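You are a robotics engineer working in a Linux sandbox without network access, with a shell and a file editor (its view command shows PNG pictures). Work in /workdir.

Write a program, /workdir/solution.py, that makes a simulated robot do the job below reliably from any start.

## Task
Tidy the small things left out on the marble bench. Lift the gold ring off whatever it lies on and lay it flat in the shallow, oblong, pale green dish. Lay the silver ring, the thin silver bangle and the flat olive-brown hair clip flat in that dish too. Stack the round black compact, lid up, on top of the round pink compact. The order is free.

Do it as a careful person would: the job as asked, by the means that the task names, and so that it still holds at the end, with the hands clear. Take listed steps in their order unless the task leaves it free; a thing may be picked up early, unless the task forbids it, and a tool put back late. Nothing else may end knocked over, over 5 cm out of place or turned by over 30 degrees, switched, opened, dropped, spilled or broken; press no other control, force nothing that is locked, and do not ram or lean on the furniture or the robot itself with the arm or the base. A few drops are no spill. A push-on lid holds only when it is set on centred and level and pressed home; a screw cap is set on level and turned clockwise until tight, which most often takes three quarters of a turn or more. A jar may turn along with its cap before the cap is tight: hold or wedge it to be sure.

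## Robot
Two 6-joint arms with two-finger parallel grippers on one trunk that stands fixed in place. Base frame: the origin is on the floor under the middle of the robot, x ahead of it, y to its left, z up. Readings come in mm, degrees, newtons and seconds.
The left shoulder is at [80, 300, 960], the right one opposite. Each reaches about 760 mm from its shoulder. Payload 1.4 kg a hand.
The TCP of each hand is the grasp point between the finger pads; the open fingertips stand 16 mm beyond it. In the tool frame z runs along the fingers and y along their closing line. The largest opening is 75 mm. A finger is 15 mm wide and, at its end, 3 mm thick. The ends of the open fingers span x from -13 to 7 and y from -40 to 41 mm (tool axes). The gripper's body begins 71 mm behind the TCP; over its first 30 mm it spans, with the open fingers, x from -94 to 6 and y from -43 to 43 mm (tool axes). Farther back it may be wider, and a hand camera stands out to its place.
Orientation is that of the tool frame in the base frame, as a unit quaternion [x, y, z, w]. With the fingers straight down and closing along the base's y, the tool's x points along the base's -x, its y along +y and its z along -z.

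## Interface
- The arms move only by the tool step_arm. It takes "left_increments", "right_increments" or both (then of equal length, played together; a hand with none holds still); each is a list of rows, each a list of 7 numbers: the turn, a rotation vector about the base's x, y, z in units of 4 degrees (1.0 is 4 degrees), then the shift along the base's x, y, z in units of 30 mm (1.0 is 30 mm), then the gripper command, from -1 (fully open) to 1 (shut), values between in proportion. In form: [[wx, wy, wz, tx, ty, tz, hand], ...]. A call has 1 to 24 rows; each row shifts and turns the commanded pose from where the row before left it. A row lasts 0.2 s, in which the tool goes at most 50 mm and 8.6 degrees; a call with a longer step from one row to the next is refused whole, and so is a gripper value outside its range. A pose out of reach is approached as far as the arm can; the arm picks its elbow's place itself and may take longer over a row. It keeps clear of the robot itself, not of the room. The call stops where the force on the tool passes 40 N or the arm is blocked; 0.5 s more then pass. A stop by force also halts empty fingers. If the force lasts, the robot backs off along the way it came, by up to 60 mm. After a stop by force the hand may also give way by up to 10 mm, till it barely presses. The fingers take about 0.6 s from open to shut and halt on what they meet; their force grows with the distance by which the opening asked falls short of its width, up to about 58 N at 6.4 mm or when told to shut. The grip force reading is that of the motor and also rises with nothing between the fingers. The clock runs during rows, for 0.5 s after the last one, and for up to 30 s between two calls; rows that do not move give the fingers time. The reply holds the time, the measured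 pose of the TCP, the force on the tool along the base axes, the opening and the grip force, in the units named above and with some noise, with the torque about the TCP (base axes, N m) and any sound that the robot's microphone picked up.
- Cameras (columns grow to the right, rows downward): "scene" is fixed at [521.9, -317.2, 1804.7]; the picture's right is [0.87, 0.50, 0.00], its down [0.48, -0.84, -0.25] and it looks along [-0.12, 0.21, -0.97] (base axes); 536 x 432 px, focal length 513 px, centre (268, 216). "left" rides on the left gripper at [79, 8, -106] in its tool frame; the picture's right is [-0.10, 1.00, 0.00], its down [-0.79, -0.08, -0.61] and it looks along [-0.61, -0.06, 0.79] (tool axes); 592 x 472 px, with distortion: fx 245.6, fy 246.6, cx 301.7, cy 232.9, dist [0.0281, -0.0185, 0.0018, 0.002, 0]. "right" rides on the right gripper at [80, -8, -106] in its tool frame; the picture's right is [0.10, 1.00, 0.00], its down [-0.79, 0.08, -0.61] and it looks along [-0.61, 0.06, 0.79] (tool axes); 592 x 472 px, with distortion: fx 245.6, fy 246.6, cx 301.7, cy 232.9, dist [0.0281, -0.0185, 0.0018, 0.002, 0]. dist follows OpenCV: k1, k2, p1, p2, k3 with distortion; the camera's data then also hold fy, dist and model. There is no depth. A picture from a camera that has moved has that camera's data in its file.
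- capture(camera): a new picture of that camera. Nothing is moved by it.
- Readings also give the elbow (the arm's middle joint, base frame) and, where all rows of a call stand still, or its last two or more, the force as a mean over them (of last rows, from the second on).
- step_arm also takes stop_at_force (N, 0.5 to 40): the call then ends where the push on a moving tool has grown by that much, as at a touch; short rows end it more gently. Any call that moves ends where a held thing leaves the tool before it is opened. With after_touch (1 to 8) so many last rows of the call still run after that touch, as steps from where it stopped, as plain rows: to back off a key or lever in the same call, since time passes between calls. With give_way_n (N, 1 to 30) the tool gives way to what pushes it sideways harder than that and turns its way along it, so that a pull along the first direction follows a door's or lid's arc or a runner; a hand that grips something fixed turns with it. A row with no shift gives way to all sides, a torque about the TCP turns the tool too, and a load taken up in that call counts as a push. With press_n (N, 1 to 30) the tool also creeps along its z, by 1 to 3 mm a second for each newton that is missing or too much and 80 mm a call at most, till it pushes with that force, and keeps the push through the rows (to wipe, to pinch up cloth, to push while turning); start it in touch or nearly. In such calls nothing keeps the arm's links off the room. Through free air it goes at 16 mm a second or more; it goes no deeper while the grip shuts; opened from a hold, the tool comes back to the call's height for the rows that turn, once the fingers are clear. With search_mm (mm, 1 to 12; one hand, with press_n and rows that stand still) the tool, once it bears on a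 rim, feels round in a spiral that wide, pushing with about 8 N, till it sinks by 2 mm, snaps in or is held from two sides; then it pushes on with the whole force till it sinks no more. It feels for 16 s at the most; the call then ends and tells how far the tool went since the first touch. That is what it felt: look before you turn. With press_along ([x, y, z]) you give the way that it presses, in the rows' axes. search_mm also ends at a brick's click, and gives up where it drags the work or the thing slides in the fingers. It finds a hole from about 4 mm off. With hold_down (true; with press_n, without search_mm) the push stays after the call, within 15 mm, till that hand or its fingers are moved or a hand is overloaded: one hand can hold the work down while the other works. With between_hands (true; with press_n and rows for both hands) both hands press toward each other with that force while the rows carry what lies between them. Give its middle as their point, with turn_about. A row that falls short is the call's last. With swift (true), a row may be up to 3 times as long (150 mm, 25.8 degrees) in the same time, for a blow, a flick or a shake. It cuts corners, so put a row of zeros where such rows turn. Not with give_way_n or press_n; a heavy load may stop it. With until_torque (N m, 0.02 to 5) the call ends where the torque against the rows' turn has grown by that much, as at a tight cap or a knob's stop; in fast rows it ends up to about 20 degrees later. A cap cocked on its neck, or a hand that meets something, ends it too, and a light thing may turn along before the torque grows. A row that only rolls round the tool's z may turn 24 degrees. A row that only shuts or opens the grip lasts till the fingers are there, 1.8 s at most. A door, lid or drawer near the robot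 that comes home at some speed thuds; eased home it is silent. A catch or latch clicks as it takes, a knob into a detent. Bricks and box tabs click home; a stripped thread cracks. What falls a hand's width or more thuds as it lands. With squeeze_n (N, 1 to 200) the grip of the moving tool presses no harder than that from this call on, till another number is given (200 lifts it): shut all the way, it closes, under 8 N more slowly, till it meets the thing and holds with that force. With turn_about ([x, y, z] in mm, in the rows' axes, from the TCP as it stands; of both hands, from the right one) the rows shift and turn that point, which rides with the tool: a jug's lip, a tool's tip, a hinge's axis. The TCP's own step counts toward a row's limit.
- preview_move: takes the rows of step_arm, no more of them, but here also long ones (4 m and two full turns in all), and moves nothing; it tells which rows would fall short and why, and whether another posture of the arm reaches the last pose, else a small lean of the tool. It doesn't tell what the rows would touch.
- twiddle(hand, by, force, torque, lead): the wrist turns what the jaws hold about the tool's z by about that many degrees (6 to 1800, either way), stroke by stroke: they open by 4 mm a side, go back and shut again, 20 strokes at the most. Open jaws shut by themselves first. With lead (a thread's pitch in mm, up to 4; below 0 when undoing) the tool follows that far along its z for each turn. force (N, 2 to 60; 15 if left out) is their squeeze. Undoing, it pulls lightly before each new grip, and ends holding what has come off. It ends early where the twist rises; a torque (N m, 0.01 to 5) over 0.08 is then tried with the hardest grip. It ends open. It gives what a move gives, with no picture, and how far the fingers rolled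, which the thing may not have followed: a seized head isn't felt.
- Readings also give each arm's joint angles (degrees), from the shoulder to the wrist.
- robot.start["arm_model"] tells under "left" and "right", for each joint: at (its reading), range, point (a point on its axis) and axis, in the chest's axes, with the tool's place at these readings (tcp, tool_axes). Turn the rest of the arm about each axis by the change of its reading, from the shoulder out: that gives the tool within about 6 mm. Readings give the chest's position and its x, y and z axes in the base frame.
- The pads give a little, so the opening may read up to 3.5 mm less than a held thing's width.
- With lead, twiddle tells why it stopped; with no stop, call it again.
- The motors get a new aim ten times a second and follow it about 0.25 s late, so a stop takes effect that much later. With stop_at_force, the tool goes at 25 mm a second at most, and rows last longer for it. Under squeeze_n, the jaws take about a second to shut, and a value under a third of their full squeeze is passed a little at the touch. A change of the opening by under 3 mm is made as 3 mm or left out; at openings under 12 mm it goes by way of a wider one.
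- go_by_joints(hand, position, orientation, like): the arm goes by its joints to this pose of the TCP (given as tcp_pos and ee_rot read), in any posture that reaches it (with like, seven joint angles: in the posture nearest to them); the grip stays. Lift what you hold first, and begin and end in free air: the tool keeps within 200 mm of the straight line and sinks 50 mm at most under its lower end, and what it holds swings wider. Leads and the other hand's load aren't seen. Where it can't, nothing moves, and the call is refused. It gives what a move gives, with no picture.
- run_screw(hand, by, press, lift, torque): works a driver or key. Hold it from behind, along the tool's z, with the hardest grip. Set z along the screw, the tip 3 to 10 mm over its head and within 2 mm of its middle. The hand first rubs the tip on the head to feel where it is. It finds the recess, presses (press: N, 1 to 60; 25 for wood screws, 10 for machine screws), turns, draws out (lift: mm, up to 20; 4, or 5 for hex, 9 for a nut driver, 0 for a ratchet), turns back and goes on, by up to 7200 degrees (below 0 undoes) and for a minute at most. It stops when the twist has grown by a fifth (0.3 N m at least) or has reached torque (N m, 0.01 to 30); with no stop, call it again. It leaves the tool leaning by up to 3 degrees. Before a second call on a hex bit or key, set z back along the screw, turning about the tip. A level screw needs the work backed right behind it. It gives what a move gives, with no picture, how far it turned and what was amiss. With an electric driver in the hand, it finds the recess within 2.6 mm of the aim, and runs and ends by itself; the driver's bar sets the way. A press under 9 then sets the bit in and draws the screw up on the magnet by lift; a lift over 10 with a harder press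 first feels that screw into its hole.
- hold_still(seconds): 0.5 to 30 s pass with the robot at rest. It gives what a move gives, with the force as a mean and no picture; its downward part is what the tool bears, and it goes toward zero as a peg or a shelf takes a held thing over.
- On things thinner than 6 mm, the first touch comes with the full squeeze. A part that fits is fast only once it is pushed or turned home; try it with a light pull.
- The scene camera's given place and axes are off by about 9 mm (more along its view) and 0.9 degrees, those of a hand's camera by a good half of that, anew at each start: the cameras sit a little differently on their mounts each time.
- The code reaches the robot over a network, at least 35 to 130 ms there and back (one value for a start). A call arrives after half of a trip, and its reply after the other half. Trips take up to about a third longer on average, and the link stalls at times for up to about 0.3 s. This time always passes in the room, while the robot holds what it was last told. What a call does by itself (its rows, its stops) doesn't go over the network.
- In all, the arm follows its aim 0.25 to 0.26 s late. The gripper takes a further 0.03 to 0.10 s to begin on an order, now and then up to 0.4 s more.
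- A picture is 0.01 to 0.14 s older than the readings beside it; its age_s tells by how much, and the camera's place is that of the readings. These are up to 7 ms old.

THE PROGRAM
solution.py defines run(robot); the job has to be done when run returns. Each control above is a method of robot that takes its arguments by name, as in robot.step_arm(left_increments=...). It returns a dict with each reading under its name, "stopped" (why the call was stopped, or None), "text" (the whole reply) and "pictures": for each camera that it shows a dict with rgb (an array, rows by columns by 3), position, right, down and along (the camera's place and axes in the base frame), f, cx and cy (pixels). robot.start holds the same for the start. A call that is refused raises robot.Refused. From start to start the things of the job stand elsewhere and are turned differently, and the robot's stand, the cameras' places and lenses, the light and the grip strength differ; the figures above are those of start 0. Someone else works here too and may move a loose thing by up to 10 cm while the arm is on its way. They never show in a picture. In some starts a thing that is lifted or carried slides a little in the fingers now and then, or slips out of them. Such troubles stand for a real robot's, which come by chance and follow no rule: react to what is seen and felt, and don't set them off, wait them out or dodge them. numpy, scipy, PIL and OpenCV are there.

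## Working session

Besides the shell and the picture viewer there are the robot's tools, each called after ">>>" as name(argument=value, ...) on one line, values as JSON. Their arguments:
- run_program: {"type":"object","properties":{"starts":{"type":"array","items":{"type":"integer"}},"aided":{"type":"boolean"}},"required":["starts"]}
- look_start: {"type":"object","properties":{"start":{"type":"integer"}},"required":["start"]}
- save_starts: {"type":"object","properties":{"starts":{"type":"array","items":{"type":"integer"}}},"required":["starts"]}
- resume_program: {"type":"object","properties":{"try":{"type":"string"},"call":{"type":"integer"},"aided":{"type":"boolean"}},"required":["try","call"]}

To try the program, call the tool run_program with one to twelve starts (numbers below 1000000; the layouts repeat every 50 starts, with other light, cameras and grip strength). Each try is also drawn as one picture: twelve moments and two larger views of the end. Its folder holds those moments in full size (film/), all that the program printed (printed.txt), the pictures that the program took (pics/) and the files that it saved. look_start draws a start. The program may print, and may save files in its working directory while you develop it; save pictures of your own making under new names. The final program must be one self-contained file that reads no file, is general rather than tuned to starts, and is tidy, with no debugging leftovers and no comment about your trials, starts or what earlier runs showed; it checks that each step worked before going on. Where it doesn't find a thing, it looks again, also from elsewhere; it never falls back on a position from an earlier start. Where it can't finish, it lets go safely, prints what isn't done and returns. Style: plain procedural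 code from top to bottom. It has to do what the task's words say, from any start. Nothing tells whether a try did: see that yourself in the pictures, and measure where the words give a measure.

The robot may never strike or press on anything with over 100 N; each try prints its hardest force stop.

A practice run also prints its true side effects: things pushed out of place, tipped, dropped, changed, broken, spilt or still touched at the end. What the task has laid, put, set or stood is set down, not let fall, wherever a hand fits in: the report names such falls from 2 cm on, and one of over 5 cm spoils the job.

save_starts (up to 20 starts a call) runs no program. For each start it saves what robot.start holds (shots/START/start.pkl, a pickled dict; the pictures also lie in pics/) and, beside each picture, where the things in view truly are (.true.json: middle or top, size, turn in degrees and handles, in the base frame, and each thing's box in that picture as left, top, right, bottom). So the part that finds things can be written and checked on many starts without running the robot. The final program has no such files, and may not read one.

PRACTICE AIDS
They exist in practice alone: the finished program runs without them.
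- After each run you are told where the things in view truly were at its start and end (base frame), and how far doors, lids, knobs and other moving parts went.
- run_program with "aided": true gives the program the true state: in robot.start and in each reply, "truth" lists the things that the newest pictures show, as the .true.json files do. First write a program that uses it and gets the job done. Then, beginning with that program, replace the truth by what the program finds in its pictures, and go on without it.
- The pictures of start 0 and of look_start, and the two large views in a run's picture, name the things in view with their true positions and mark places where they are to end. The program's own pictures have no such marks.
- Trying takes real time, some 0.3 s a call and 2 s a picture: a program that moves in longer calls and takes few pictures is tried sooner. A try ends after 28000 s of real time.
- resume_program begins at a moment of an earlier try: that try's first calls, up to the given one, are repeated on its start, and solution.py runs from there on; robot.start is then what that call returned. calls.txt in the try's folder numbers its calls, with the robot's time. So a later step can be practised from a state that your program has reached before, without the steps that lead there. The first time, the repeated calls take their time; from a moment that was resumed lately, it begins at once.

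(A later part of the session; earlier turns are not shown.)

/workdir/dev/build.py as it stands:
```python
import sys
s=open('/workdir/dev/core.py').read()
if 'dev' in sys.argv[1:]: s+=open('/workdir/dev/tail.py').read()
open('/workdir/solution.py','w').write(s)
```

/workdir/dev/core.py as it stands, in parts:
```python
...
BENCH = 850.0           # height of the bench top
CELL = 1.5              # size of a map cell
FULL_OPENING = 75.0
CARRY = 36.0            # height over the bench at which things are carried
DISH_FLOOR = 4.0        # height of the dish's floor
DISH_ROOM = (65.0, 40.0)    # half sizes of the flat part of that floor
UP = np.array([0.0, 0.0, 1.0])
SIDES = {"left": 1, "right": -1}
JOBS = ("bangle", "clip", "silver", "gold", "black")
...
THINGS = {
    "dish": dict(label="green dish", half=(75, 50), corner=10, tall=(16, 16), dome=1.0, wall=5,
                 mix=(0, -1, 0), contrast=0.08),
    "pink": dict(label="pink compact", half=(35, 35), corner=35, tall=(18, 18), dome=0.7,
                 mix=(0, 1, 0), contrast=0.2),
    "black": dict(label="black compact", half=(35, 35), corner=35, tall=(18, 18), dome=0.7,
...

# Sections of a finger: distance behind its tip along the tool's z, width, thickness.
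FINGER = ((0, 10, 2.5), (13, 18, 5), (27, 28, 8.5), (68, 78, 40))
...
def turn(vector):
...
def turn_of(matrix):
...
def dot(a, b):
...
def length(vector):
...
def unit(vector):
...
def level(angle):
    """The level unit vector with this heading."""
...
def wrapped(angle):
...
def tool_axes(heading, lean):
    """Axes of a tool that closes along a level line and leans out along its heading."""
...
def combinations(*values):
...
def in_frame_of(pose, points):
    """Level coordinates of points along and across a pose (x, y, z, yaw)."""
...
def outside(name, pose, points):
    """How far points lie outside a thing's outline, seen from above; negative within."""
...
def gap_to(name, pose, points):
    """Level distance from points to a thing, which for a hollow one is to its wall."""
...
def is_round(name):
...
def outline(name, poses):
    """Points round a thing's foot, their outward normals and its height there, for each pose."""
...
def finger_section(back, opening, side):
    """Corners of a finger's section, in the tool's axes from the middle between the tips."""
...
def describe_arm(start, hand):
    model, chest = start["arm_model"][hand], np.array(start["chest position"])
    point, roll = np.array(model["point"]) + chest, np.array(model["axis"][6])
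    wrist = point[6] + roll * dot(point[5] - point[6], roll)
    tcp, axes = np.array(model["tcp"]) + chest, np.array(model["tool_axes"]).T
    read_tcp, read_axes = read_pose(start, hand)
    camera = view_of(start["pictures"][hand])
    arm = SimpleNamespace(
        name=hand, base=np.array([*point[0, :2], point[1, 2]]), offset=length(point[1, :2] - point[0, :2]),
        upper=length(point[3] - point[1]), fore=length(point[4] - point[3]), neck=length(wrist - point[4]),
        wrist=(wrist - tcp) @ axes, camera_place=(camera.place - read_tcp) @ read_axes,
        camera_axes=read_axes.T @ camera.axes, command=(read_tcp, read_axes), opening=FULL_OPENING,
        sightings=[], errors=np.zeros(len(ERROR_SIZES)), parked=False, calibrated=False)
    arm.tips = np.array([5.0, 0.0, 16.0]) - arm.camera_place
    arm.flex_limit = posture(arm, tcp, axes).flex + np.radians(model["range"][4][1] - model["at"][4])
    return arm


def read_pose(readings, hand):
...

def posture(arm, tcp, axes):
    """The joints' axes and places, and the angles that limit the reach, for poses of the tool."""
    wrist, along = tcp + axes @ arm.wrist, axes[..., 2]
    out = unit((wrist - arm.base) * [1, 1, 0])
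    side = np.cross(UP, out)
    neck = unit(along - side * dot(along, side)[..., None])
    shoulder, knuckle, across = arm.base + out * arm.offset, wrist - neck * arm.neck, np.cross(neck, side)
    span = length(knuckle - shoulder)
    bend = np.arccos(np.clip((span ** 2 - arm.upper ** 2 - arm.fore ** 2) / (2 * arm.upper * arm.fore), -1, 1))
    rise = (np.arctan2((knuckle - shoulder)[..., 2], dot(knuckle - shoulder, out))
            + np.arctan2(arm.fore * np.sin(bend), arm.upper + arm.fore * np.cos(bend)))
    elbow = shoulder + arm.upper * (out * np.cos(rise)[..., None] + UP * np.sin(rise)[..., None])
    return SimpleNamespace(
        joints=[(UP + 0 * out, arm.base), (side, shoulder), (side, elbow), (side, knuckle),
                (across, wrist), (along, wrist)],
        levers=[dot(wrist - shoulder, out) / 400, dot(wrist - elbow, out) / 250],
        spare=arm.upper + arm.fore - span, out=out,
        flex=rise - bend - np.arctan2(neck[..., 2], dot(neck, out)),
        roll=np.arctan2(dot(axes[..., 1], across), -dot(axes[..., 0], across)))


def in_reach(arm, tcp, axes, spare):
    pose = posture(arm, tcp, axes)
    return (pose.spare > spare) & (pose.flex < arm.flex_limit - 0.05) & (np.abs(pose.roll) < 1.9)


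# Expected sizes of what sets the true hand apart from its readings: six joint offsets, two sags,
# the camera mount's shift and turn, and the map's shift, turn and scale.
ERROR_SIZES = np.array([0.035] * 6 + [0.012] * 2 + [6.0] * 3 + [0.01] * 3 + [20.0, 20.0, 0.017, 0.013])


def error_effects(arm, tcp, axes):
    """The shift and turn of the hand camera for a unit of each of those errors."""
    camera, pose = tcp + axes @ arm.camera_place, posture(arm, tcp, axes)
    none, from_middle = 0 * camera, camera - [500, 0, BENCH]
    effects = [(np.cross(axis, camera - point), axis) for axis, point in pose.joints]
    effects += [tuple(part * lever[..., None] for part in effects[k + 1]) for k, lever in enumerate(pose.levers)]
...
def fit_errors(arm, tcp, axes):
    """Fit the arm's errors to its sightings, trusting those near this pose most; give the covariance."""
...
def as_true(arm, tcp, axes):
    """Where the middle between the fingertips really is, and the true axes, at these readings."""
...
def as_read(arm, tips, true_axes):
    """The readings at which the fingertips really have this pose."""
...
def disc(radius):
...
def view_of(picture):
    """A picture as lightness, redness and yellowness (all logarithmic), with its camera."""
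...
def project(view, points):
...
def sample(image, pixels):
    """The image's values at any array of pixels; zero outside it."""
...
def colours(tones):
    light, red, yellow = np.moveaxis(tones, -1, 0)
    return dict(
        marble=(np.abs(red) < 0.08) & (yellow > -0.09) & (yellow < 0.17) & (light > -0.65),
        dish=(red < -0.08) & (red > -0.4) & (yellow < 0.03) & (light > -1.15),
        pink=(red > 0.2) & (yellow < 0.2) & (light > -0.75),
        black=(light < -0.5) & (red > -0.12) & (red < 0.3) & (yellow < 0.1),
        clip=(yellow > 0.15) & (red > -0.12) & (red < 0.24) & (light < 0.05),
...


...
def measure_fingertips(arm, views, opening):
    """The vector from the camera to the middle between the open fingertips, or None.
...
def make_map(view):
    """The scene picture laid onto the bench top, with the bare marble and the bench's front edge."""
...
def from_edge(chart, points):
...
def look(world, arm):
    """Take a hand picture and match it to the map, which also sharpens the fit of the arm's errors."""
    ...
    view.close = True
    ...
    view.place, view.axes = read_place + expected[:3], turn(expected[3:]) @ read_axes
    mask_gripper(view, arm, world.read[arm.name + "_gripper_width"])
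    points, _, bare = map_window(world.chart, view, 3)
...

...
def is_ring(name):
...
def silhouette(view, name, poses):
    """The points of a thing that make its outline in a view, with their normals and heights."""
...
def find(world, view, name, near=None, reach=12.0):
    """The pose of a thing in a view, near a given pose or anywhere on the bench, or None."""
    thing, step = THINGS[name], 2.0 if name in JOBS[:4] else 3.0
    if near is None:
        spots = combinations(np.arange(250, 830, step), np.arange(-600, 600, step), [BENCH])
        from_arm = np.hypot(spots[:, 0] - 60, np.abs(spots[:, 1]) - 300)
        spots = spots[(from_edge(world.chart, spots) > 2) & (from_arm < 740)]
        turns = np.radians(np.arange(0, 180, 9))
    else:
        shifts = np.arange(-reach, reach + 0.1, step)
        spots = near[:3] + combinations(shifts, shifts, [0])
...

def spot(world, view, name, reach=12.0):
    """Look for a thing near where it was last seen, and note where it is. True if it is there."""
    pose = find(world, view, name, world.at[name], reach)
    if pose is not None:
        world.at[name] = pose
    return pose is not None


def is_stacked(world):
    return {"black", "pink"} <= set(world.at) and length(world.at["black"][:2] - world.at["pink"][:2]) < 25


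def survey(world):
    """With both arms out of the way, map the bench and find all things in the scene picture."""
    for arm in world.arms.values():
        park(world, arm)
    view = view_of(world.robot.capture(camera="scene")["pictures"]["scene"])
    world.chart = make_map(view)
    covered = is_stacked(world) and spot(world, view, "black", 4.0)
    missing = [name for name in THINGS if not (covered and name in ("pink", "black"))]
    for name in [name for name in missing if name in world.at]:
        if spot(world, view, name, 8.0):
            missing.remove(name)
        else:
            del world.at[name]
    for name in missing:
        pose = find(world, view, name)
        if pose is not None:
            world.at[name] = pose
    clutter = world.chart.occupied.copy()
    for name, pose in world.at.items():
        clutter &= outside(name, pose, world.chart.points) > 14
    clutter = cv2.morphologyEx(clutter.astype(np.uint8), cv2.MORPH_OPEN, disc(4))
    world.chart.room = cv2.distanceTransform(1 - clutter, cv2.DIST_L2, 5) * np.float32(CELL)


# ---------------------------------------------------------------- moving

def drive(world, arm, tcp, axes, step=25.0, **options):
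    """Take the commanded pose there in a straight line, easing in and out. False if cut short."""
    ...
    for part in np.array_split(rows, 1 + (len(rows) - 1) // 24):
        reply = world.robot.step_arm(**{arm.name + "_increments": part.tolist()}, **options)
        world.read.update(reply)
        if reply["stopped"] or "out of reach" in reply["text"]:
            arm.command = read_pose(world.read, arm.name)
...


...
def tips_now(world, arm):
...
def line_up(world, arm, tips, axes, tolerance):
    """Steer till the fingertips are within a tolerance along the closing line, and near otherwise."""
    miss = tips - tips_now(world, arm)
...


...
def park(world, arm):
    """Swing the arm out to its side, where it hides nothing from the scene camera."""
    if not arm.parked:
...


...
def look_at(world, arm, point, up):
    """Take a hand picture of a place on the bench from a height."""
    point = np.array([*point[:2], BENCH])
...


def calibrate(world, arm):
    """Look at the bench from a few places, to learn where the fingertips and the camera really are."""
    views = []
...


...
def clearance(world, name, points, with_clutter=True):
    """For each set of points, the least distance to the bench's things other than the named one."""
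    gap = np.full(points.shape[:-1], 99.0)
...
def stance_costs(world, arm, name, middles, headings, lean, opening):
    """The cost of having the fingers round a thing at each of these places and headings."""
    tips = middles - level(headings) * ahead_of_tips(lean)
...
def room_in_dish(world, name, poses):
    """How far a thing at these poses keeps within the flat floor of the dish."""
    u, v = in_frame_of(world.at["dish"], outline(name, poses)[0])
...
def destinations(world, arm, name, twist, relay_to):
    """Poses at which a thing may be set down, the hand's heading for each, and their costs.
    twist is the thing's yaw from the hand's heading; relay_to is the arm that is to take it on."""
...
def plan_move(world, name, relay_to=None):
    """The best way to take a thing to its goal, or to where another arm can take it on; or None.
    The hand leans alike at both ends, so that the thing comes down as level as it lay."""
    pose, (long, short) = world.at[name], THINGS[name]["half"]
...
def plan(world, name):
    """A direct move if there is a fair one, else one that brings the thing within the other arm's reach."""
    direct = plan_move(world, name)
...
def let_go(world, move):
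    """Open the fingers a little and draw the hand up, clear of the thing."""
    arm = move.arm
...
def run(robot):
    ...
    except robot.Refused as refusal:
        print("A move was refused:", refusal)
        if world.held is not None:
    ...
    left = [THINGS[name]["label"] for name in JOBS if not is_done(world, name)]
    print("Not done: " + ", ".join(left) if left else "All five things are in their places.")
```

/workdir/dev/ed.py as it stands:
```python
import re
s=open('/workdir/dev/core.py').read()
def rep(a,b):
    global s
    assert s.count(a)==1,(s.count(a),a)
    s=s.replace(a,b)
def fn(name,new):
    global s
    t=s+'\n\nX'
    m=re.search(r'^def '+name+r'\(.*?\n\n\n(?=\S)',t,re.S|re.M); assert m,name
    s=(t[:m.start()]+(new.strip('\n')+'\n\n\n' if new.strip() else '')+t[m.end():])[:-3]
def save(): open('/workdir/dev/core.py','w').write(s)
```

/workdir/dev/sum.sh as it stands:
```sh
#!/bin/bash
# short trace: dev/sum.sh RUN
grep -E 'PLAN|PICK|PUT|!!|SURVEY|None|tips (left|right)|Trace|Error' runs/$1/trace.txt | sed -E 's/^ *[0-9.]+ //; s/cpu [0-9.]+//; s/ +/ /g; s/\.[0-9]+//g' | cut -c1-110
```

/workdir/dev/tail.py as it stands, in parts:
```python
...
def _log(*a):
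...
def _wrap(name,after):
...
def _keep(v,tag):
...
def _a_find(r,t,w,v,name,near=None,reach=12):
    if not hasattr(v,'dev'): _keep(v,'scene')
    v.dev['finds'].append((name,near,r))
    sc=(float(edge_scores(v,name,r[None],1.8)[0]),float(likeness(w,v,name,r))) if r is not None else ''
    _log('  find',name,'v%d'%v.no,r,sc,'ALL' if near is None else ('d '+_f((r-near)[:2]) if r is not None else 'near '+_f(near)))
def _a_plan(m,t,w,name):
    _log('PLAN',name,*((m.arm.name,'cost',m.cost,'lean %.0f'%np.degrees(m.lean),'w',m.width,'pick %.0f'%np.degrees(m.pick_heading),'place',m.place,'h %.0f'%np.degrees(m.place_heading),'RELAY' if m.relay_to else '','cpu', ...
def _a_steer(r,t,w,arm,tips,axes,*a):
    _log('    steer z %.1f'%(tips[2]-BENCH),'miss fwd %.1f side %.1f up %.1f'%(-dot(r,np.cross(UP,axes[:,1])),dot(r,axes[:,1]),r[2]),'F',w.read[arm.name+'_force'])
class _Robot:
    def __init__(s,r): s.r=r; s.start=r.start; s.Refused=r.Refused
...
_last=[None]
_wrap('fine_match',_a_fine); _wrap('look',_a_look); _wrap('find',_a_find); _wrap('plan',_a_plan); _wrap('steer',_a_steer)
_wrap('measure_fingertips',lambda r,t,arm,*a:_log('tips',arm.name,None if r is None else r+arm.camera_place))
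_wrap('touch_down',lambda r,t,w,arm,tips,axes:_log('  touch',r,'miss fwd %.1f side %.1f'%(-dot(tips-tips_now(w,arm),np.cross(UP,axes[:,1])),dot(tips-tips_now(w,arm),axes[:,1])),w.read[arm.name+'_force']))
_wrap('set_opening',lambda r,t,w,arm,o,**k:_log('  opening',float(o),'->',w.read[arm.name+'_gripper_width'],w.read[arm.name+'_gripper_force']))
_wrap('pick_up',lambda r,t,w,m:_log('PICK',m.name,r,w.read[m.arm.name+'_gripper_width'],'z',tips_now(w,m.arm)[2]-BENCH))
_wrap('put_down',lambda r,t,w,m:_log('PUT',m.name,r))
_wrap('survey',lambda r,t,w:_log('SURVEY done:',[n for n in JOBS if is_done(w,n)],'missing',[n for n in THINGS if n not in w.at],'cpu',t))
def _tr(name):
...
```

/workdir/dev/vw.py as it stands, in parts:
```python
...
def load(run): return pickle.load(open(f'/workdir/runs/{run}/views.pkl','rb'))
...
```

View /workdir/v/a.png

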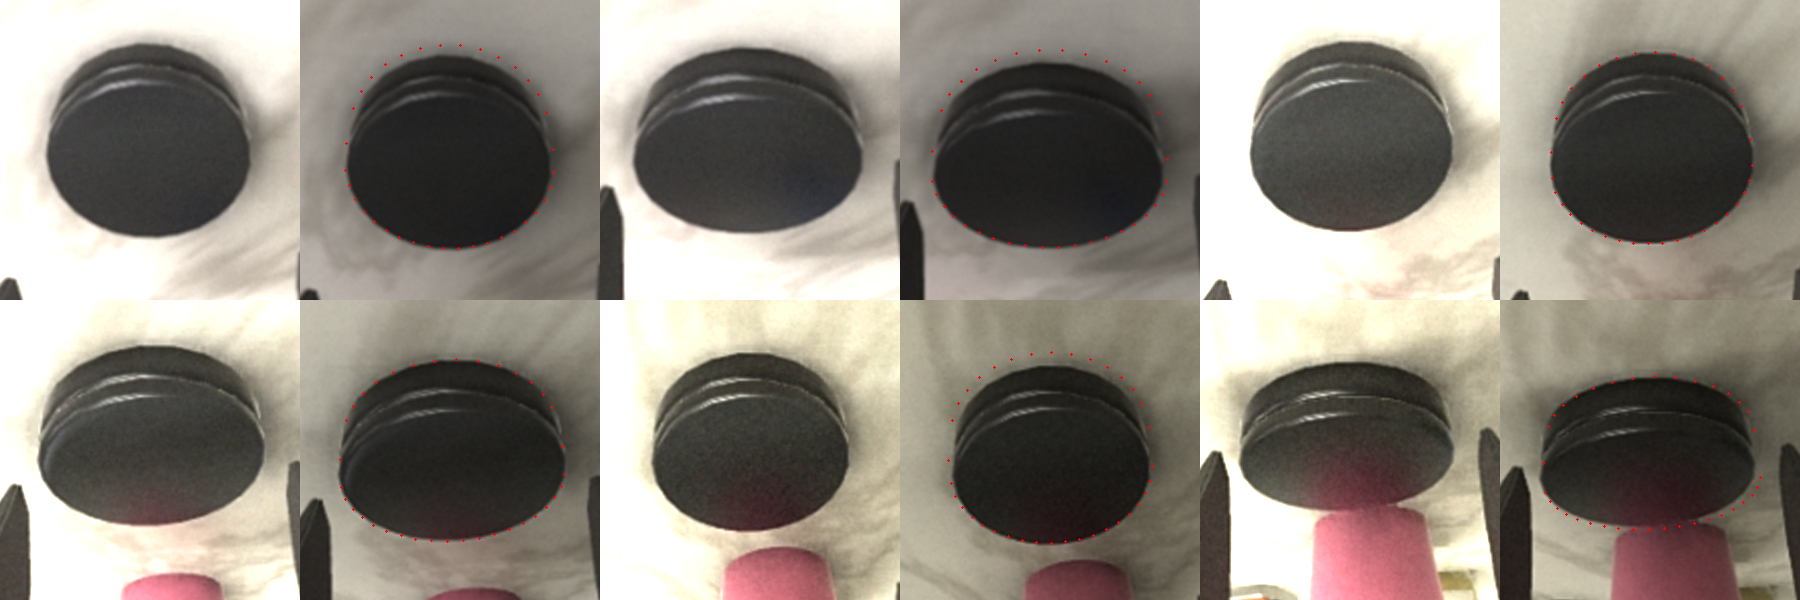

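```bash
cd /workdir/dev; cat > p.py <<'E'
import ed
from ed import *
rep('''CARRY = 36.0            # height over the bench at which things are carried
''','''CARRY = 34.0            # height over the bench at which things are carried
TRAVEL = 70.0           # height at which an empty hand travels
''')
rep('''# Sections of a finger''','''# How far friction keeps each joint behind its aim.
PLAY = np.radians([0.2, 0.7, 0.4, 0.3, 0.2, 0.2])

# Bends of the elbow, and how far it may turn in a row at each without shaking the hand (degrees).
ELBOW_PACE = ((20, 34, 46, 64), (1.0, 1.5, 3.5, 12.0))

# Sections of a finger''')
rep('''camera_axes=read_axes.T @ camera.axes, command=(read_tcp, read_axes), opening=FULL_OPENING,''',
    '''camera_axes=read_axes.T @ camera.axes, aim=read_tcp, lead=np.zeros(6), opening=FULL_OPENING,''')
rep('''posture(arm, tcp, axes).flex + np''','''posture(arm, tcp, axes).angles[3] + np''')
fn('posture','''
def posture(arm, tcp, axes):
    """The joints' angles, axes and places and the reach to spare, for poses of the tool."""
    wrist, along = tcp + axes @ arm.wrist, axes[..., 2]
    out = unit((wrist - arm.base) * [1, 1, 0])
    side = np.cross(UP, out)
    neck = unit(along - side * dot(along, side)[..., None])
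    shoulder, knuckle, across = arm.base + out * arm.offset, wrist - neck * arm.neck, np.cross(neck, side)
    spare = arm.upper + arm.fore - length(knuckle - shoulder)
    span = arm.upper + arm.fore - np.maximum(spare, 6)
    bend = np.arccos(np.clip((span ** 2 - arm.upper ** 2 - arm.fore ** 2) / (2 * arm.upper * arm.fore), -1, 1))
    rise = (np.arctan2((knuckle - shoulder)[..., 2], dot(knuckle - shoulder, out))
            + np.arctan2(arm.fore * np.sin(bend), arm.upper + arm.fore * np.cos(bend)))
    elbow = shoulder + arm.upper * (out * np.cos(rise)[..., None] + UP * np.sin(rise)[..., None])
    angles = [np.arctan2(out[..., 1], out[..., 0]), rise, bend,
              rise - bend - np.arctan2(neck[..., 2], dot(neck, out)), np.arcsin(dot(along, side)),
              np.arctan2(dot(axes[..., 1], across), -dot(axes[..., 0], across))]
    return SimpleNamespace(
        angles=np.stack(angles, -1), spare=spare, out=out,
        joints=[(UP + 0 * out, arm.base), (side, shoulder), (side, elbow), (side, knuckle),
                (across, wrist), (along, wrist)],
        levers=[dot(wrist - shoulder, out) / 400, dot(wrist - elbow, out) / 250])


def poses_at(arm, angles):
    """The tool's places and axes at rows of joint angles."""
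    swing, rise, bend, flex, yaw, roll = angles.T[..., None]
    out = level(swing[:, 0])
    side = np.cross(UP, out)
    upper, fore, neck = (out * np.cos(slope) + UP * np.sin(slope) for slope in (rise, rise - bend, rise - bend - flex))
    wrist = arm.base + arm.offset * out + arm.upper * upper + arm.fore * fore + arm.neck * neck
    along, across = neck * np.cos(yaw) + side * np.sin(yaw), np.cross(neck, side)
    closing = np.cross(across, along) * np.cos(roll) + across * np.sin(roll)
    axes = np.stack([np.cross(closing, along), closing, along], -1)
    return wrist - axes @ arm.wrist, axes
''')
fn('in_reach','''
def strain(arm, tcp, axes):
    """A cost for poses near the end of the arm's reach; infinite beyond it."""
    pose = posture(arm, tcp, axes)
    usable = (pose.spare > 8) & (pose.angles[..., 3] < arm.flex_limit - 0.05) & (np.abs(pose.angles[..., 5]) < 1.9)
    return np.where(usable, np.interp(pose.spare, (8, 13, 20, 30, 50), (24, 13, 6, 2, 0)), np.inf)
''')
rep("(yellow < 0.2) & (light > -0.75)","(yellow < 0.2) & (light > -1.4)")
fn('hide','''
def without(view, name, pose):
    """The view, leaving out what a solid thing at this pose covers."""
    pixels = project(view, silhouette(view, name, pose[None])[0][0])
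    if pixels.min() < -900:
        return view
    covered = cv2.fillConvexPoly(np.zeros(view.free.shape, np.uint8), cv2.convexHull(pixels.astype(np.int32)), 1)
    return SimpleNamespace(**{**vars(view), "free": view.free * (1 - cv2.dilate(covered, disc(2)))})


def seen_well(view, points):
    """Which points are in the picture, and neither far off nor seen at a flat angle."""
    offsets = view.place - points
    near = length(offsets) < np.minimum(2.9 * offsets[..., 2], 380 if view.close else np.inf)
    return near & (sample(view.free, project(view, points)) > 0.99)
''')
rep('''    thing, step = THINGS[name], 2.0 if name in JOBS[:4] else 3.0
    if near is None:
        spots = combinations(np.arange(250, 830, step), np.arange(-600, 600, step), [BENCH])
        from_arm = np.hypot(spots[:, 0] - 60, np.abs(spots[:, 1]) - 300)
        spots = spots[(from_edge(world.chart, spots) > 2) & (from_arm < 740)]
''','''    thing, step = THINGS[name], 2.0 if name in JOBS[:4] else 3.0
    if name in ("pink", "dish") and "black" in world.at:
        view = without(view, "black", world.at["black"])
    if near is None:
        spots = combinations(np.arange(250, 830, step), np.arange(-600, 600, step), [BENCH])
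        from_arm = np.hypot(spots[:, 0] - 60, np.abs(spots[:, 1]) - 300)
        spots = spots[(from_edge(world.chart, spots) > 2) & (from_arm < 740) & seen_well(view, spots)]
''')
fn('spot','''
def spot(world, view, name, reach=12.0):
    """Look for a thing near where it was last seen, and note where it is. True if it is there."""
    pose = find(world, view, name, world.at[name], reach)
    if pose is not None:
        world.at[name] = pose
    return pose is not None


def forget(world, name):
    if name in world.at:
        world.last_seen[name] = world.at.pop(name)


def review(world, view, names):
    """Check these things in a view. One that is not in its place is sought all over the view."""
    for name in [name for name in THINGS if name in names]:
        if name in world.at:
            if seen_well(view, outline(name, world.at[name][None])[0]).mean() < 0.6 or spot(world, view, name):
                continue
            forget(world, name)
        pose = find(world, view, name)
        if pose is not None:
            world.at[name] = pose
    for name, pose in world.at.items():
        world.chart.occupied &= outside(name, pose, world.chart.points) > 14
    clutter = cv2.morphologyEx(world.chart.occupied.astype(np.uint8), cv2.MORPH_OPEN, disc(4))
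    world.chart.room = cv2.distanceTransform(1 - clutter, cv2.DIST_L2, 5) * np.float32(CELL)


def missing(world):
    return [name for name in THINGS if name not in world.at]


def room_at(world, points):
    """The level distance from points to the things on the bench that are none of the job's."""
    cells = ((points[..., :2] - world.chart.points[0, 0, :2]) / CELL)[..., ::-1]
    return sample(world.chart.room, np.clip(cells, 0, np.array(world.chart.room.shape[::-1]) - 1)).astype(float)
''')
fn('is_stacked','')
s=ed.s
head=s[:s.index('def survey(world):')]
ed.s=head+open('rest.py').read()
save()
E
cat > rest.py <<'E'
# ---------------------------------------------------------------- moving

def send(world, arm, shifts, spins, **options):
    """Play these steps of the arm's aim. False if they were cut short."""
    grip = np.full(len(shifts), 1 - 2 * arm.opening / FULL_OPENING)
    arm.parked = False
    for rows in np.array_split(np.c_[np.degrees(spins) / 4, shifts / 30, grip], 1 + (len(grip) - 1) // 24):
        reply = world.robot.step_arm(**{arm.name + "_increments": rows.tolist()}, **options)
        world.read.update(reply)
        if reply["stopped"] or "out of reach" in reply["text"]:
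            arm.aim, arm.lead = read_pose(world.read, arm.name)[0], np.zeros(6)
            return False
    arm.aim = arm.aim + shifts.sum(0)
    return True


def set_opening(world, arm, opening, **options):
    arm.opening = float(np.clip(opening, 0, FULL_OPENING))
    send(world, arm, np.zeros((1, 3)), np.zeros((1, 3)), **options)


def drive(world, arm, tcp, axes, step):
    """Bring the readings to this pose along a straight line, easing in and out. Each joint's aim
    leads it by its play, and a nearly straight elbow sets a slower pace. False if cut short."""
    start, start_axes = read_pose(world.read, arm.name)
    shift, spin = tcp - start, turn_of(axes @ start_axes.T)

    def angles_at(shares):
        return posture(arm, start + shares[:, None] * shift, turn(shares[:, None] * spin) @ start_axes).angles

    marks = np.linspace(0, 1, 61)
    bends = np.degrees(angles_at(marks)[:, 2])
    even = max(length(shift) / step, length(spin) / 0.1, 0.1) / 60
    rows = np.r_[0, np.cumsum(np.maximum(even, np.abs(np.diff(bends)) / np.interp(bends[1:], *ELBOW_PACE)))]
    count = int(np.ceil(rows[-1]))
    eased = np.r_[0, np.cumsum(np.convolve(np.ones(count), np.ones(min(count + 1, 3))))]
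    shares = np.interp(eased / eased[-1], rows / rows[-1], marks)
    angles, leads = angles_at(shares), [arm.lead]
    for change in np.diff(angles, axis=0):
        leads.append(np.clip(leads[-1] + 6 * change, -PLAY, PLAY))
    aims, aim_axes = poses_at(arm, angles + leads)
    pressed = arm.aim - aims[0]
    aims -= shares[:, None] * (pressed - np.clip(pressed, -12, 12))
    arm.lead = leads[-1]
    return send(world, arm, np.diff(aims, axis=0), turn_of(aim_axes[1:] @ aim_axes[:-1].transpose(0, 2, 1)))


def hand_now(world, arm):
    return as_true(arm, *read_pose(world.read, arm.name))


def go(world, arm, tips, axes, step=3.0, spare=0.0):
    """Move the fingertips there, or short of there by what it takes to keep some reach to spare."""
    tcp, read_axes = as_read(arm, tips, axes)
    pose = posture(arm, tcp, read_axes)
    return drive(world, arm, tcp - pose.out * 1.1 * max(0.0, spare - pose.spare), read_axes, step)


def line_up(world, arm, tips, axes, tolerance):
    """Steer till the fingertips are within a tolerance along the closing line, and near otherwise."""
    for _ in range(5):
        miss = tips - hand_now(world, arm)[0]
        if abs(dot(miss, axes[:, 1])) < tolerance and length(miss[:2]) < 3 and -7 < miss[2] < 3:
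            return
        go(world, arm, tips, axes)


def touch_down(world, arm, tips, axes):
    """Lower the hand onto tips till it rests lightly. Gives by how much it stays above."""
    height, pressed = hand_now(world, arm)[0][2], 0.0
    for _ in range(14):
        step = np.clip(0.55 * (height - tips[2]), 3.5, 9)
        if not go(world, arm, np.array([*tips[:2], height - step]), axes):
            break
        sunk = height - hand_now(world, arm)[0][2]
        height, pressed = height - sunk, pressed + step - sunk if sunk < 0.5 * step else 0.0
        if pressed > (2.5 if height < tips[2] + 2.5 else 10):
            send(world, arm, UP[None] * min(pressed, 12), np.zeros((1, 3)))
            break
    return hand_now(world, arm)[0][2] - tips[2]


def rise(world, arm, height):
    """Lift the fingertips to a height over the bench: straight up till they are clear, then also inward."""
    for level_height, step, spare in ((min(height, CARRY + 18), 7.0, 0.0), (height, 15.0, 30.0)):
        tips, axes = hand_now(world, arm)
        if tips[2] < BENCH + level_height - 6:
            go(world, arm, np.array([*tips[:2], BENCH + level_height]), axes, step, spare)


def park(world, arm):
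    """Swing the arm out to its side, where it hides nothing from the scene camera."""
    if not arm.parked:
        rise(world, arm, 90)
        heading = SIDES[arm.name] * 1.0
        arm.opening = FULL_OPENING
        tcp = np.array([*(arm.base + 230 * level(heading))[:2], BENCH + 150])
        arm.parked = drive(world, arm, tcp, tool_axes(heading, 0.35), 28.0)


def heading_to(arm, points):
    return np.arctan2(points[..., 1] - arm.base[1], points[..., 0] - arm.base[0])


def route(world, arm, start, end, keep_off=()):
    """Points along a way between two places, bent toward the robot where other things stand close by."""
    inward = -level(heading_to(arm, (start + end) / 2))
    shares = np.linspace(0, 1, 21)
    bulges = np.arange(0, 0.3 * length(end - start) + 1, 15.0)
    ways = start + shares[:, None] * (end - start) + bulges[:, None, None] * (1 - np.abs(2 * shares - 1))[:, None] * inward
    costs = np.maximum(0, 65 - room_at(world, ways)) + 3 * np.maximum(0, 30 - from_edge(world.chart, ways))
    for name in set(keep_off) & set(world.at):
        costs += 0.5 * np.maximum(0, 35 - outside(name, world.at[name], ways))
    return ways[(costs.mean(1) + 0.03 * bulges).argmin()]


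def follow(world, arm, way, axes, step, spare=0.0):
    """Move the fingertips along a way, turning the hand to these axes meanwhile. False if cut short."""
    start_axes = hand_now(world, arm)[1]
    legs = [(way[-1], axes)]
    if length(way[10] - (way[0] + way[-1]) / 2) > 1 or (spare == 0 and length(way[-1] - way[0]) > 120):
        legs.insert(0, (way[10], turn(turn_of(axes @ start_axes.T) / 2) @ start_axes))
    for tips, leg_axes in legs:
        fit_errors(arm, *as_read(arm, tips, leg_axes))
        if not go(world, arm, tips, leg_axes, step, spare):
            return False
    return True


def hover(world, arm, place, heading, lean, up):
    """Bring the empty hand to a height above a place, standing back the more the higher that is."""
    for other in world.arms.values():
        if other is not arm:
            park(world, other)
    tips = place + UP * up - level(heading_to(arm, place)) * 0.35 * (up - 24)
    rise(world, arm, TRAVEL)
    way = route(world, arm, hand_now(world, arm)[0], tips)
    follow(world, arm, np.linspace(way[0], tips, 21) if arm.parked else way, tool_axes(heading, lean), 28.0, 30.0)


def look_at(world, arm, point, up):
    """Take a hand picture of a place on the bench from a height."""
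    point = np.array([*point[:2], BENCH])
    arm.opening = FULL_OPENING
    lean = np.interp(length((point - arm.base)[:2]), (480, 660), (0.3, 0.6))
    hover(world, arm, point, heading_to(arm, point), lean, up)
    return look(world, arm)


def look_over(world, point, up):
    """Take a picture of a place with the hand that is best placed for it."""
    usable = [arm for arm in world.arms.values() if arm.calibrated]
    return look_at(world, min(usable, key=lambda arm: length(point[:2] - arm.base[:2]) + 60 * arm.parked), point, up)


# ---------------------------------------------------------------- getting to know the bench

def survey(world):
    """With both arms out of the way, map the bench and seek the missing things in the scene picture."""
    for arm in world.arms.values():
        park(world, arm)
    view = view_of(world.robot.capture(camera="scene")["pictures"]["scene"])
    world.chart = make_map(view)
    review(world, view, missing(world))


def place_on_bench(world, inward, y):
    return np.array([np.polyval(world.chart.edge, y) + inward, y, BENCH])


def calibrate(world, arm):
    """Look at the bench from a few places, to learn where the fingertips and the camera really are."""
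    views = []
    for inward, y in ((130, 270), (100, 90), (170, 180), (80, 330), (190, 40)):
        views.append(look_at(world, arm, place_on_bench(world, inward, y * SIDES[arm.name]), 130))
        if len(arm.sightings) >= 2:
            review(world, views[-1], missing(world))
            tips = measure_fingertips(arm, views, world.read[arm.name + "_gripper_width"])
            if tips is not None:
                arm.tips, arm.calibrated = tips, True
                return


def seek(world, name):
    """Look for a missing thing: round where it was last, then in the scene picture, then all over."""
    if name in world.last_seen:
        review(world, look_over(world, world.last_seen[name], 125), [name, "dish", "pink"])
    if name not in world.at:
        survey(world)
    for inward, y in ((200, 90), (110, 210), (130, 400), (80, -30), (200, -110), (110, -230), (130, -400)):
        if name not in world.at:
            review(world, look_over(world, place_on_bench(world, inward, y), 145), missing(world))


# ---------------------------------------------------------------- planning

def ahead_of_tips(lean):
    """How far ahead of the fingertips' lowest corner a thing is best gripped."""
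    return np.interp(lean, (0, 0.8), (4.5, 1.0))


def clearance(world, name, points):
    """For each set of points, the least distance to the bench's things other than the named one."""
    gap = np.maximum(room_at(world, points), (points[..., 2] - BENCH - 30) / 12)
    for other, pose in world.at.items():
        if other != name:
            above = points[..., 2] - pose[2] - max(THINGS[other]["tall"])
            beside = gap_to(other, pose, points)
            carries = (other in ("pink", "black")) & (np.abs(points[..., 2].min(-1, keepdims=True) - pose[2] - 18) < 1)
            gap = np.minimum(gap, np.where(carries, 99, np.maximum(beside, above)))
    return gap.min(-1)


def crowding(gap, wanted=6.0):
    return 1.5 * np.maximum(0, wanted - gap) + 6 * np.maximum(0, 2 - gap)


def stance_costs(world, move, middles, headings, opening):
    """The cost of having the fingers round a thing at each of these places and headings."""
    arm, axes = move.arm, tool_axes(headings, move.lean)
    tips = middles - level(headings) * (ahead_of_tips(move.lean) + move.inset)
    costs = strain(arm, *as_read(arm, np.c_[tips[:, :2], np.maximum(tips[:, 2] + 16, BENCH + CARRY)], axes))
    good = np.isfinite(costs)
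    if good.any():
        body = [corner for side in (-1, 1) for back in (0, 7, 14, 27, 45, 68)
                for corner in finger_section(back, opening, side)]
        points = tips[good, None] + np.array(body) @ axes[good].transpose(0, 2, 1)
        camera = tips[good, None] - (axes[good] @ arm.tips)[:, None] - 8 * level(headings[good])[:, None]
        camera_gap = np.minimum(clearance(world, move.name, camera), camera[:, 0, 2] - BENCH) - 14
        costs[good] += (crowding(clearance(world, move.name, points)) + crowding(camera_gap)
                        + 1.6 * np.abs(wrapped(headings - heading_to(arm, tips)))[good] ** 2)
    return costs


def room_in_dish(world, name, poses):
    """How far a thing at these poses keeps within the flat floor of the dish."""
    u, v = in_frame_of(world.at["dish"], outline(name, poses)[0])
    return np.minimum(DISH_ROOM[0] - np.abs(u), DISH_ROOM[1] - np.abs(v)).min(-1)


def room_from_others(world, name, poses):
    points, gap = outline(name, poses)[0], np.full(len(poses), 99.0)
    for other in set(JOBS) & set(world.at) - {name}:
        if name == "bangle" and is_ring(other):
            gap = np.minimum(gap, np.abs(length(poses[:, :2] - world.at[other][:2]) - 32) - 12.5)
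        else:
            gap = np.minimum(gap, gap_to(other, world.at[other], points).min(-1))
    return gap


def goal_of(name):
    return "pink" if name == "black" else "dish"


def is_done(world, name):
    if name not in world.at or goal_of(name) not in world.at:
        return False
    pose = world.at[name]
    if name == "black":
        return length(pose[:2] - world.at["pink"][:2]) < 7
    return room_in_dish(world, name, pose[None])[0] > -3 and room_from_others(world, name, pose[None])[0] > -2


def destinations(world, move):
    """Poses at which a thing may be set down, the hand's heading for each, and their costs."""
    arm, name, goal = move.arm, move.name, world.at[goal_of(move.name)]
    if move.relay_to is not None:
        middles = combinations(np.arange(330, 640, 12.0), np.arange(-220, 221, 12.0), [BENCH])
        middles = middles[from_edge(world.chart, middles) > THINGS[name]["half"][0] + 25]
    elif name == "black":
        middles = goal[None, :3] + UP * THINGS["pink"]["tall"][0]
    else:
        shifts = combinations(np.arange(-54, 55, 3.0), np.arange(-30, 31, 3.0), [DISH_FLOOR])
        middles = goal[:3] + shifts @ turn(UP * goal[3]).T
    swings = np.radians([-30, 0, 30] if move.relay_to is not None else [-60, -45, -30, -18, -9, 0, 9, 18, 30, 45, 60])
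    headings = (heading_to(arm, middles)[:, None] + swings).ravel()
    poses = np.c_[np.repeat(middles, len(swings), 0), headings + move.twist]
    if move.relay_to is not None:
        gap = np.min([clearance(world, name, outline(name, poses)[0])]
                     + [outside(other, world.at[other], poses) for other in ("dish", "pink") if other in world.at], 0)
        costs = np.where(gap > 8, crowding(gap, 18) + 0.08 * length(poses[:, :2] - move.relay_to.base[:2]), np.inf)
        if name == "clip":
            costs += 6 * np.sin(poses[:, 3] - heading_to(move.relay_to, poses)) ** 2
    elif name == "black":
        costs = np.zeros(len(poses))
    else:
        within, apart = room_in_dish(world, name, poses), room_from_others(world, name, poses)
        costs = np.where((within > 0.5) & (apart > 1.5), crowding(within, 4) / 2 + crowding(apart) / 2, np.inf)
        if is_ring(name):
            costs += 0.5 * np.maximum(0, 12 - apart) + 0.3 * np.maximum(0, 7 - within)
        else:
            other = "clip" if name == "bangle" else "bangle"
            if is_done(world, other):
                end = -np.sign(in_frame_of(goal, world.at[other])[0])
            else:
                end = np.sign(in_frame_of(goal, arm.base)[0])
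            inner_end = (end * in_frame_of(goal, outline(name, poses)[0])[0]).min(-1)
            costs += 0.2 * (DISH_ROOM[0] - 2 * THINGS[name]["half"][1] - inner_end)
    usable = np.isfinite(costs)
    return poses[usable], headings[usable], costs[usable]


def choose_destination(world, move, places):
    """Note the best of these places in the move, and give its cost."""
    poses, headings, costs = places
    if not len(poses):
        return np.inf
    costs = costs + stance_costs(world, move, poses[:, :3], headings, min(move.width + 7, FULL_OPENING))
    move.place, move.place_heading = poses[costs.argmin()], headings[costs.argmin()]
    return costs.min()


def grips(arm, name, pose):
    """Ways to grip a thing: the hand's headings, the width held, the thing's yaw from the heading,
    how far short of its middle it is held, and a cost."""
    long, short = THINGS[name]["half"]
    if is_round(name):
        return [(heading_to(arm, pose) + np.radians(np.arange(-90, 91, 15)), 2 * short, 0.0, 0.0, 0.0)]
    return [(pose[3:] + twist, width, -twist, inset, cost)
            for first, width, inset, cost in ((0, 2 * short, 0, 0), (0, 2 * short, 16, 3), (np.pi / 2, 2 * long, 0, 6))
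            for twist in (first, first + np.pi)]


def plan_move(world, name, relay_to=None):
    """The best way to take a thing to its goal, or to where another arm can take it on; or None.
    The hand leans alike at both ends, so that the thing comes down as level as it lay."""
    pose, best = world.at[name], SimpleNamespace(cost=np.inf)
    for arm in [arm for arm in world.arms.values() if arm.calibrated and arm is not relay_to]:
        fit_errors(arm, *as_read(arm, pose[:3] + UP * 30, tool_axes(heading_to(arm, pose), 0.5)))
        tried = np.array([heading for what, hand, heading in world.misses if (what, hand) == (name, arm.name)])
        for headings, width, twist, inset, extra in grips(arm, name, pose):
            places = None
            for degrees in (22, 28, 33, 37, 40, 43, 46, 49, 52, 12, 2):
                move = SimpleNamespace(name=name, arm=arm, lean=np.radians(degrees), width=width, twist=twist,
                                       inset=inset, opening=min(width + 13, FULL_OPENING), relay_to=relay_to)
                costs = stance_costs(world, move, np.tile(pose[:3], (len(headings), 1)), headings, move.opening)
                costs += 3 * (np.abs(wrapped(headings[:, None] - tried)) < 0.2).sum(1)
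                move.cost = costs.min() + extra + 0.12 * abs(degrees - 22) + 0.6 * max(0, degrees - 43)
                move.pick_heading = headings[costs.argmin()]
                if move.cost < best.cost:
                    places = places or destinations(world, move)
                    move.cost += choose_destination(world, move, places)
                    best = move if move.cost < best.cost else best
    return best if np.isfinite(best.cost) else None


def plan(world, name):
    """A direct move if there is a fair one, else one that brings the thing within the other arm's reach."""
    direct = plan_move(world, name)
    goal = world.at[goal_of(name)]
    nearer = min(world.arms.values(), key=lambda arm: length(goal[:2] - arm.base[:2]))
    if direct is not None and (direct.cost < 28 or direct.arm is nearer or name in world.relayed):
        return direct
    return plan_move(world, name, nearer) or direct


# ---------------------------------------------------------------- picking and placing

def holds(world, move):
    width = world.read[move.arm.name + "_gripper_width"]
    return move.width - (7 if move.width < 30 else 10) < width < move.width + 4


def approach(world, move):
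    """Bring the open hand close above the thing, checking on the way that it still lies as planned."""
    arm, name, planned = move.arm, move.name, world.at[move.name]
    rise(world, arm, TRAVEL)
    arm.opening = move.opening
    hover(world, arm, planned[:3], move.pick_heading, move.lean, TRAVEL)
    if not spot(world, look(world, arm), name, 24.0):
        world.mistaken.append((name, planned[:2]))
        forget(world, name)
        return False
    turned = wrapped(2 * (world.at[name][3] - planned[3])) / 2
    if length(world.at[name][:2] - planned[:2]) > 8 or abs(turned) > 0.17:
        return False
    move.pick_heading += turned
    back, up = (16, 27) if name == "black" else (0, 21)
    go(world, arm, grip_point(world, move, back, up), tool_axes(move.pick_heading, move.lean), 12.0)
    if not spot(world, look(world, arm), name, 8.0) and name not in world.shy:
        world.shy.add(name)
        forget(world, name)
        return False
    return True


def grip_point(world, move, back, up):
    """The fingertips' place for gripping the thing, drawn back and raised by so much."""
    behind = ahead_of_tips(move.lean) + move.inset + back
    return world.at[move.name][:3] - level(move.pick_heading) * behind + UP * up


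def pick_up(world, move):
    """Grip the thing from just above it and lift it. False if the fingers do not hold it then."""
    arm, name, axes = move.arm, move.name, tool_axes(move.pick_heading, move.lean)
    tolerance = min(1.5, 0.15 * (move.opening - move.width))
    if name == "black":
        line_up(world, arm, grip_point(world, move, 16, 22), axes, tolerance)
        for back, up in ((16, 13), (11, 8), (5, 5), (0, 4)):
            go(world, arm, grip_point(world, move, back, up), axes)
        blocked = hand_now(world, arm)[0][2] > world.at[name][2] + 10
    else:
        line_up(world, arm, grip_point(world, move, 0, 16), axes, tolerance)
        blocked = touch_down(world, arm, grip_point(world, move, 0, 0), axes) > 0.6 * max(THINGS[name]["tall"])
    move.origin, tips = world.at[name], hand_now(world, arm)[0]
    move.offset, move.sink = dot(move.origin[:3] - tips, level(move.pick_heading)), tips[2] - move.origin[2]
    if not blocked or any(what == name for what, _, _ in world.misses):
        set_opening(world, arm, 0, squeeze_n=THINGS[name]["squeeze"])
        if holds(world, move):
            world.held = move
            rise(world, arm, max(CARRY, move.origin[2] - BENCH + 16) + move.sink)
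            return True
        set_opening(world, arm, move.opening)
    world.misses.append((name, arm.name, move.pick_heading))
    rise(world, arm, TRAVEL)
    return False


def holding_point(move, place, heading, up):
    """The fingertips' place when the held thing is so high above a place."""
    return place[:3] - level(heading) * move.offset + UP * (move.sink + up)


def carry(world, move, place, heading):
    """Take the held thing to above a place, as low as clears what lies on the way. False if it slipped out."""
    arm, name, axes = move.arm, move.name, tool_axes(heading, move.lean)
    tips, start_axes = hand_now(world, arm)
    way = route(world, arm, tips, holding_point(move, place, heading, 0), ["dish"] * (name == "black"))
    tops = [pose[2] + max(THINGS[other]["tall"]) for other, pose in world.at.items()
            if other != name and outside(other, pose, way).min() < 45]
    way[:, 2] = max([BENCH + CARRY, *(top + 12 for top in tops)]) + move.sink
    if tips[2] < way[0, 2] - 4:
        go(world, arm, way[0], start_axes, 7.0)
    arrived = holds(world, move) and follow(world, arm, way, axes, 14.0)
    if not arrived and holds(world, move):
        rise(world, arm, way[0, 2] - BENCH)
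        go(world, arm, way[-1], axes, 7.0)
    world.at[name] = np.array([*(hand_now(world, arm)[0] - holding_point(move, 0 * UP, heading, 0)),
                               heading + move.twist])
    return holds(world, move)


def let_go(world, move):
    """Open the fingers a little and draw the hand up, clear of the thing."""
    arm = move.arm
    set_opening(world, arm, max(world.read[arm.name + "_gripper_width"], move.width - 2) + 9)
    world.held = None
    tips, axes = hand_now(world, arm)
    go(world, arm, tips + UP * 26 + np.cross(UP, axes[:, 1]) * (10 if move.name == "black" else 0), axes, 5.0)
    tips = hand_now(world, arm)[0]
    go(world, arm, tips + UP * 45 - level(heading_to(arm, tips)) * 20, axes, 12.0, 30.0)


def set_down(world, move, place, heading):
    """Lower the held thing onto a place and let it go there. False if it slipped out before."""
    arm, axes = move.arm, tool_axes(heading, move.lean)
    above = hand_now(world, arm)[0][2] - holding_point(move, place, heading, 0)[2]
    line_up(world, arm, holding_point(move, place, heading, np.clip(above - 4, 12, 26)), axes, 1.3)
    touch_down(world, arm, holding_point(move, place, heading, 0), axes)
    held = holds(world, move)
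    world.at[move.name] = np.array([*(hand_now(world, arm)[0] + level(heading) * move.offset)[:2], *place[2:]])
    if held:
        let_go(world, move)
    return held


def put_back(world, move):
    """Set the held thing down where it came from. False if it slipped out before."""
    return carry(world, move, move.origin, move.pick_heading) and set_down(world, move, move.origin, move.pick_heading)


def deliver(world, move):
    """Carry the held thing to its place, see that the goal is still there, and set the thing down.
    If the goal is gone, the thing is put back. False if it slipped out."""
    goal = goal_of(move.name)
    for _ in range(4):
        if not carry(world, move, move.place, move.place_heading):
            return False
        view, before = look(world, move.arm), world.at[goal]
        if move.relay_to is not None:
            world.relayed.add(move.name)
            return set_down(world, move, move.place, move.place_heading)
        if not spot(world, view, goal, 15.0):
            forget(world, goal)
            review(world, view, [goal])
            if goal not in world.at:
                break
        shift = world.at[goal] - before
        if length(shift[:2]) < 6 and abs(np.sin(shift[3])) < 0.06:
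            return set_down(world, move, move.place + shift * [1, 1, 0, 0], move.place_heading)
        if not np.isfinite(choose_destination(world, move, destinations(world, move))):
            break
    return put_back(world, move)


def shift_thing(world, move):
    """One attempt at a planned move, with a look at what came of it."""
    arm, name = move.arm, move.name
    if not approach(world, move) or not pick_up(world, move):
        return
    if deliver(world, move):
        review(world, look(world, arm), [name, goal_of(name)])
    else:
        world.held = None
        forget(world, name)
        rise(world, arm, TRAVEL)


# ---------------------------------------------------------------- the job

def inspect(world):
    """Look closely at the dish and at the compacts, to see that all lies as it is thought to."""
    for goal in ("dish", "pink"):
        if goal in world.at:
            names = [goal] + [name for name in JOBS if goal_of(name) == goal and name in world.at]
            review(world, look_over(world, world.at[goal], 95), names)


def next_move(world, attempts):
    """The move for the first thing that is out of its place and can be moved now, or None."""
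    for name in JOBS:
        if name in world.at and goal_of(name) in world.at and attempts[name] < 8 and not is_done(world, name):
            on_a_compact = any(pose[2] > BENCH + 10 for other, pose in world.at.items() if other != "black")
            move = None if name == "black" and on_a_compact else plan(world, name)
            if move is not None:
                attempts[name] += 1
                return move
    return None


def tidy(world):
    survey(world)
    for arm in world.arms.values():
        calibrate(world, arm)
    attempts, searches = dict.fromkeys(JOBS, 0), dict.fromkeys(THINGS, 0)
    inspected = False
    while any(arm.calibrated for arm in world.arms.values()):
        wanted = [name for name in missing(world) if searches[name] < 4]
        if wanted:
            searches[wanted[0]] += 1
            seek(world, wanted[0])
            searches[wanted[0]] += wanted[0] not in world.at
            continue
        move = next_move(world, attempts)
        if move is not None:
            shift_thing(world, move)
        elif inspected:
            return
        else:
            inspect(world)
        inspected = move is None


def run(robot):
    world = SimpleNamespace(robot=robot, read=dict(robot.start), chart=None, at={}, last_seen={}, held=None,
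                            misses=[], mistaken=[], relayed=set(), shy=set(),
                            arms={hand: describe_arm(robot.start, hand) for hand in SIDES})
    try:
        tidy(world)
    except robot.Refused as refusal:
        print("A move was refused:", refusal)
        if world.held is not None:
            put_back(world, world.held)
    for arm in world.arms.values():
        park(world, arm)
    left = [THINGS[name]["label"] for name in JOBS if not is_done(world, name)]
    print("Not done: " + ", ".join(left) if left else "All five things are in their places.")
E
python3 p.py && rm rest.py
python3 - <<'E'
s=open('/workdir/dev/tail.py').read()
s=s.replace("tips_now(w,arm)","hand_now(w,arm)[0]").replace("tips_now(w,m.arm)","hand_now(w,m.arm)[0]")
s=s.replace('''def _a_steer(r,t,w,arm,tips,axes,*a):
    _log('    steer z %.1f'%(tips[2]-BENCH),''','''def _a_steer(r,t,w,arm,tips,axes,*a):
    r=tips-hand_now(w,arm)[0]
    _log('    go z %.1f'%(tips[2]-BENCH),'elb %.0f'%w.read[arm.name+'_joint angles'][3],''').replace("_wrap('steer',","_wrap('go',")
s=s.replace("_wrap('put_down',","_wrap('deliver',")
s=s.replace("_wrap('survey',","_wrap('approach',lambda r,t,w,m:r or _log('APPROACH failed',m.name))\n_wrap('seek',lambda r,t,w,n:_log('SEEK',n,w.at.get(n)))\n_wrap('inspect',lambda r,t,w:_log('INSPECT done:',[n for n in JOBS if is_done(w,n)],'missing',missing(w)))\n_wrap('survey',")
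s=s.replace("'w',m.width,","'w',m.width,'in',m.inset,")
s=s.replace("if not hasattr(v,'dev'): _keep(v,'scene')\n","if not hasattr(v,'dev'): _keep(v,'scene')\n    if name in('pink','dish') and 'black' in w.at: v=without(v,'black',w.at['black'])\n")
open('/workdir/dev/tail.py','w').write(s)
E
sed -i "s/PLAN|PICK|PUT|/PLAN|PICK|PUT|SEEK|INSPECT|APPROACH|/" sum.sh
cd /workdir; cat > dev/q.py <<'E'
from lib import *
s=pickle.load(open('shots/1/start.pkl','rb'))
arm=describe_arm(s,'left')
rng=np.random.default_rng(0)
ax=tool_axes(rng.uniform(-1.5,1,5),rng.uniform(0,.8,5)); tcp=np.c_[rng.uniform(350,500,5),rng.uniform(0,400,5),rng.uniform(870,1000,5)]
p,a=poses_at(arm,posture(arm,tcp,ax).angles); print(np.abs(p-tcp).max(),np.abs(a-ax).max())
E
python3 dev/q.py; python3 dev/build.py dev; python3 -m pyflakes dev/core.py 2>/dev/null | head
```

```text
Traceback (most recent call last):
  File "/workdir/dev/q.py", line 5, in <module>
    ax=tool_axes(rng.uniform(-1.5,1,5),rng.uniform(0,.8,5)); tcp=np.c_[rng.uniform(350,500,5),rng.uniform(0,400,5),rng.uniform(870,1000,5)]
  File "/workdir/dev/core.py", line 89, in tool_axes
    along = level(heading) * np.sin(lean) - UP * np.cos(lean)
            ~~~~~~~~~~~~~~~^~~~~~~~~~~~~~
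ValueError: operands could not be broadcast together with shapes (5,3) (5,) 
```

```bash
cd /workdir; sed -i 's/rng.uniform(0,.8,5)/0.6/' dev/q.py; python3 dev/q.py; python3 dev/build.py dev; wc -l solution.py
```

```text
8.921358585212147e-08 1.400546345564635e-12
1365 solution.py
```

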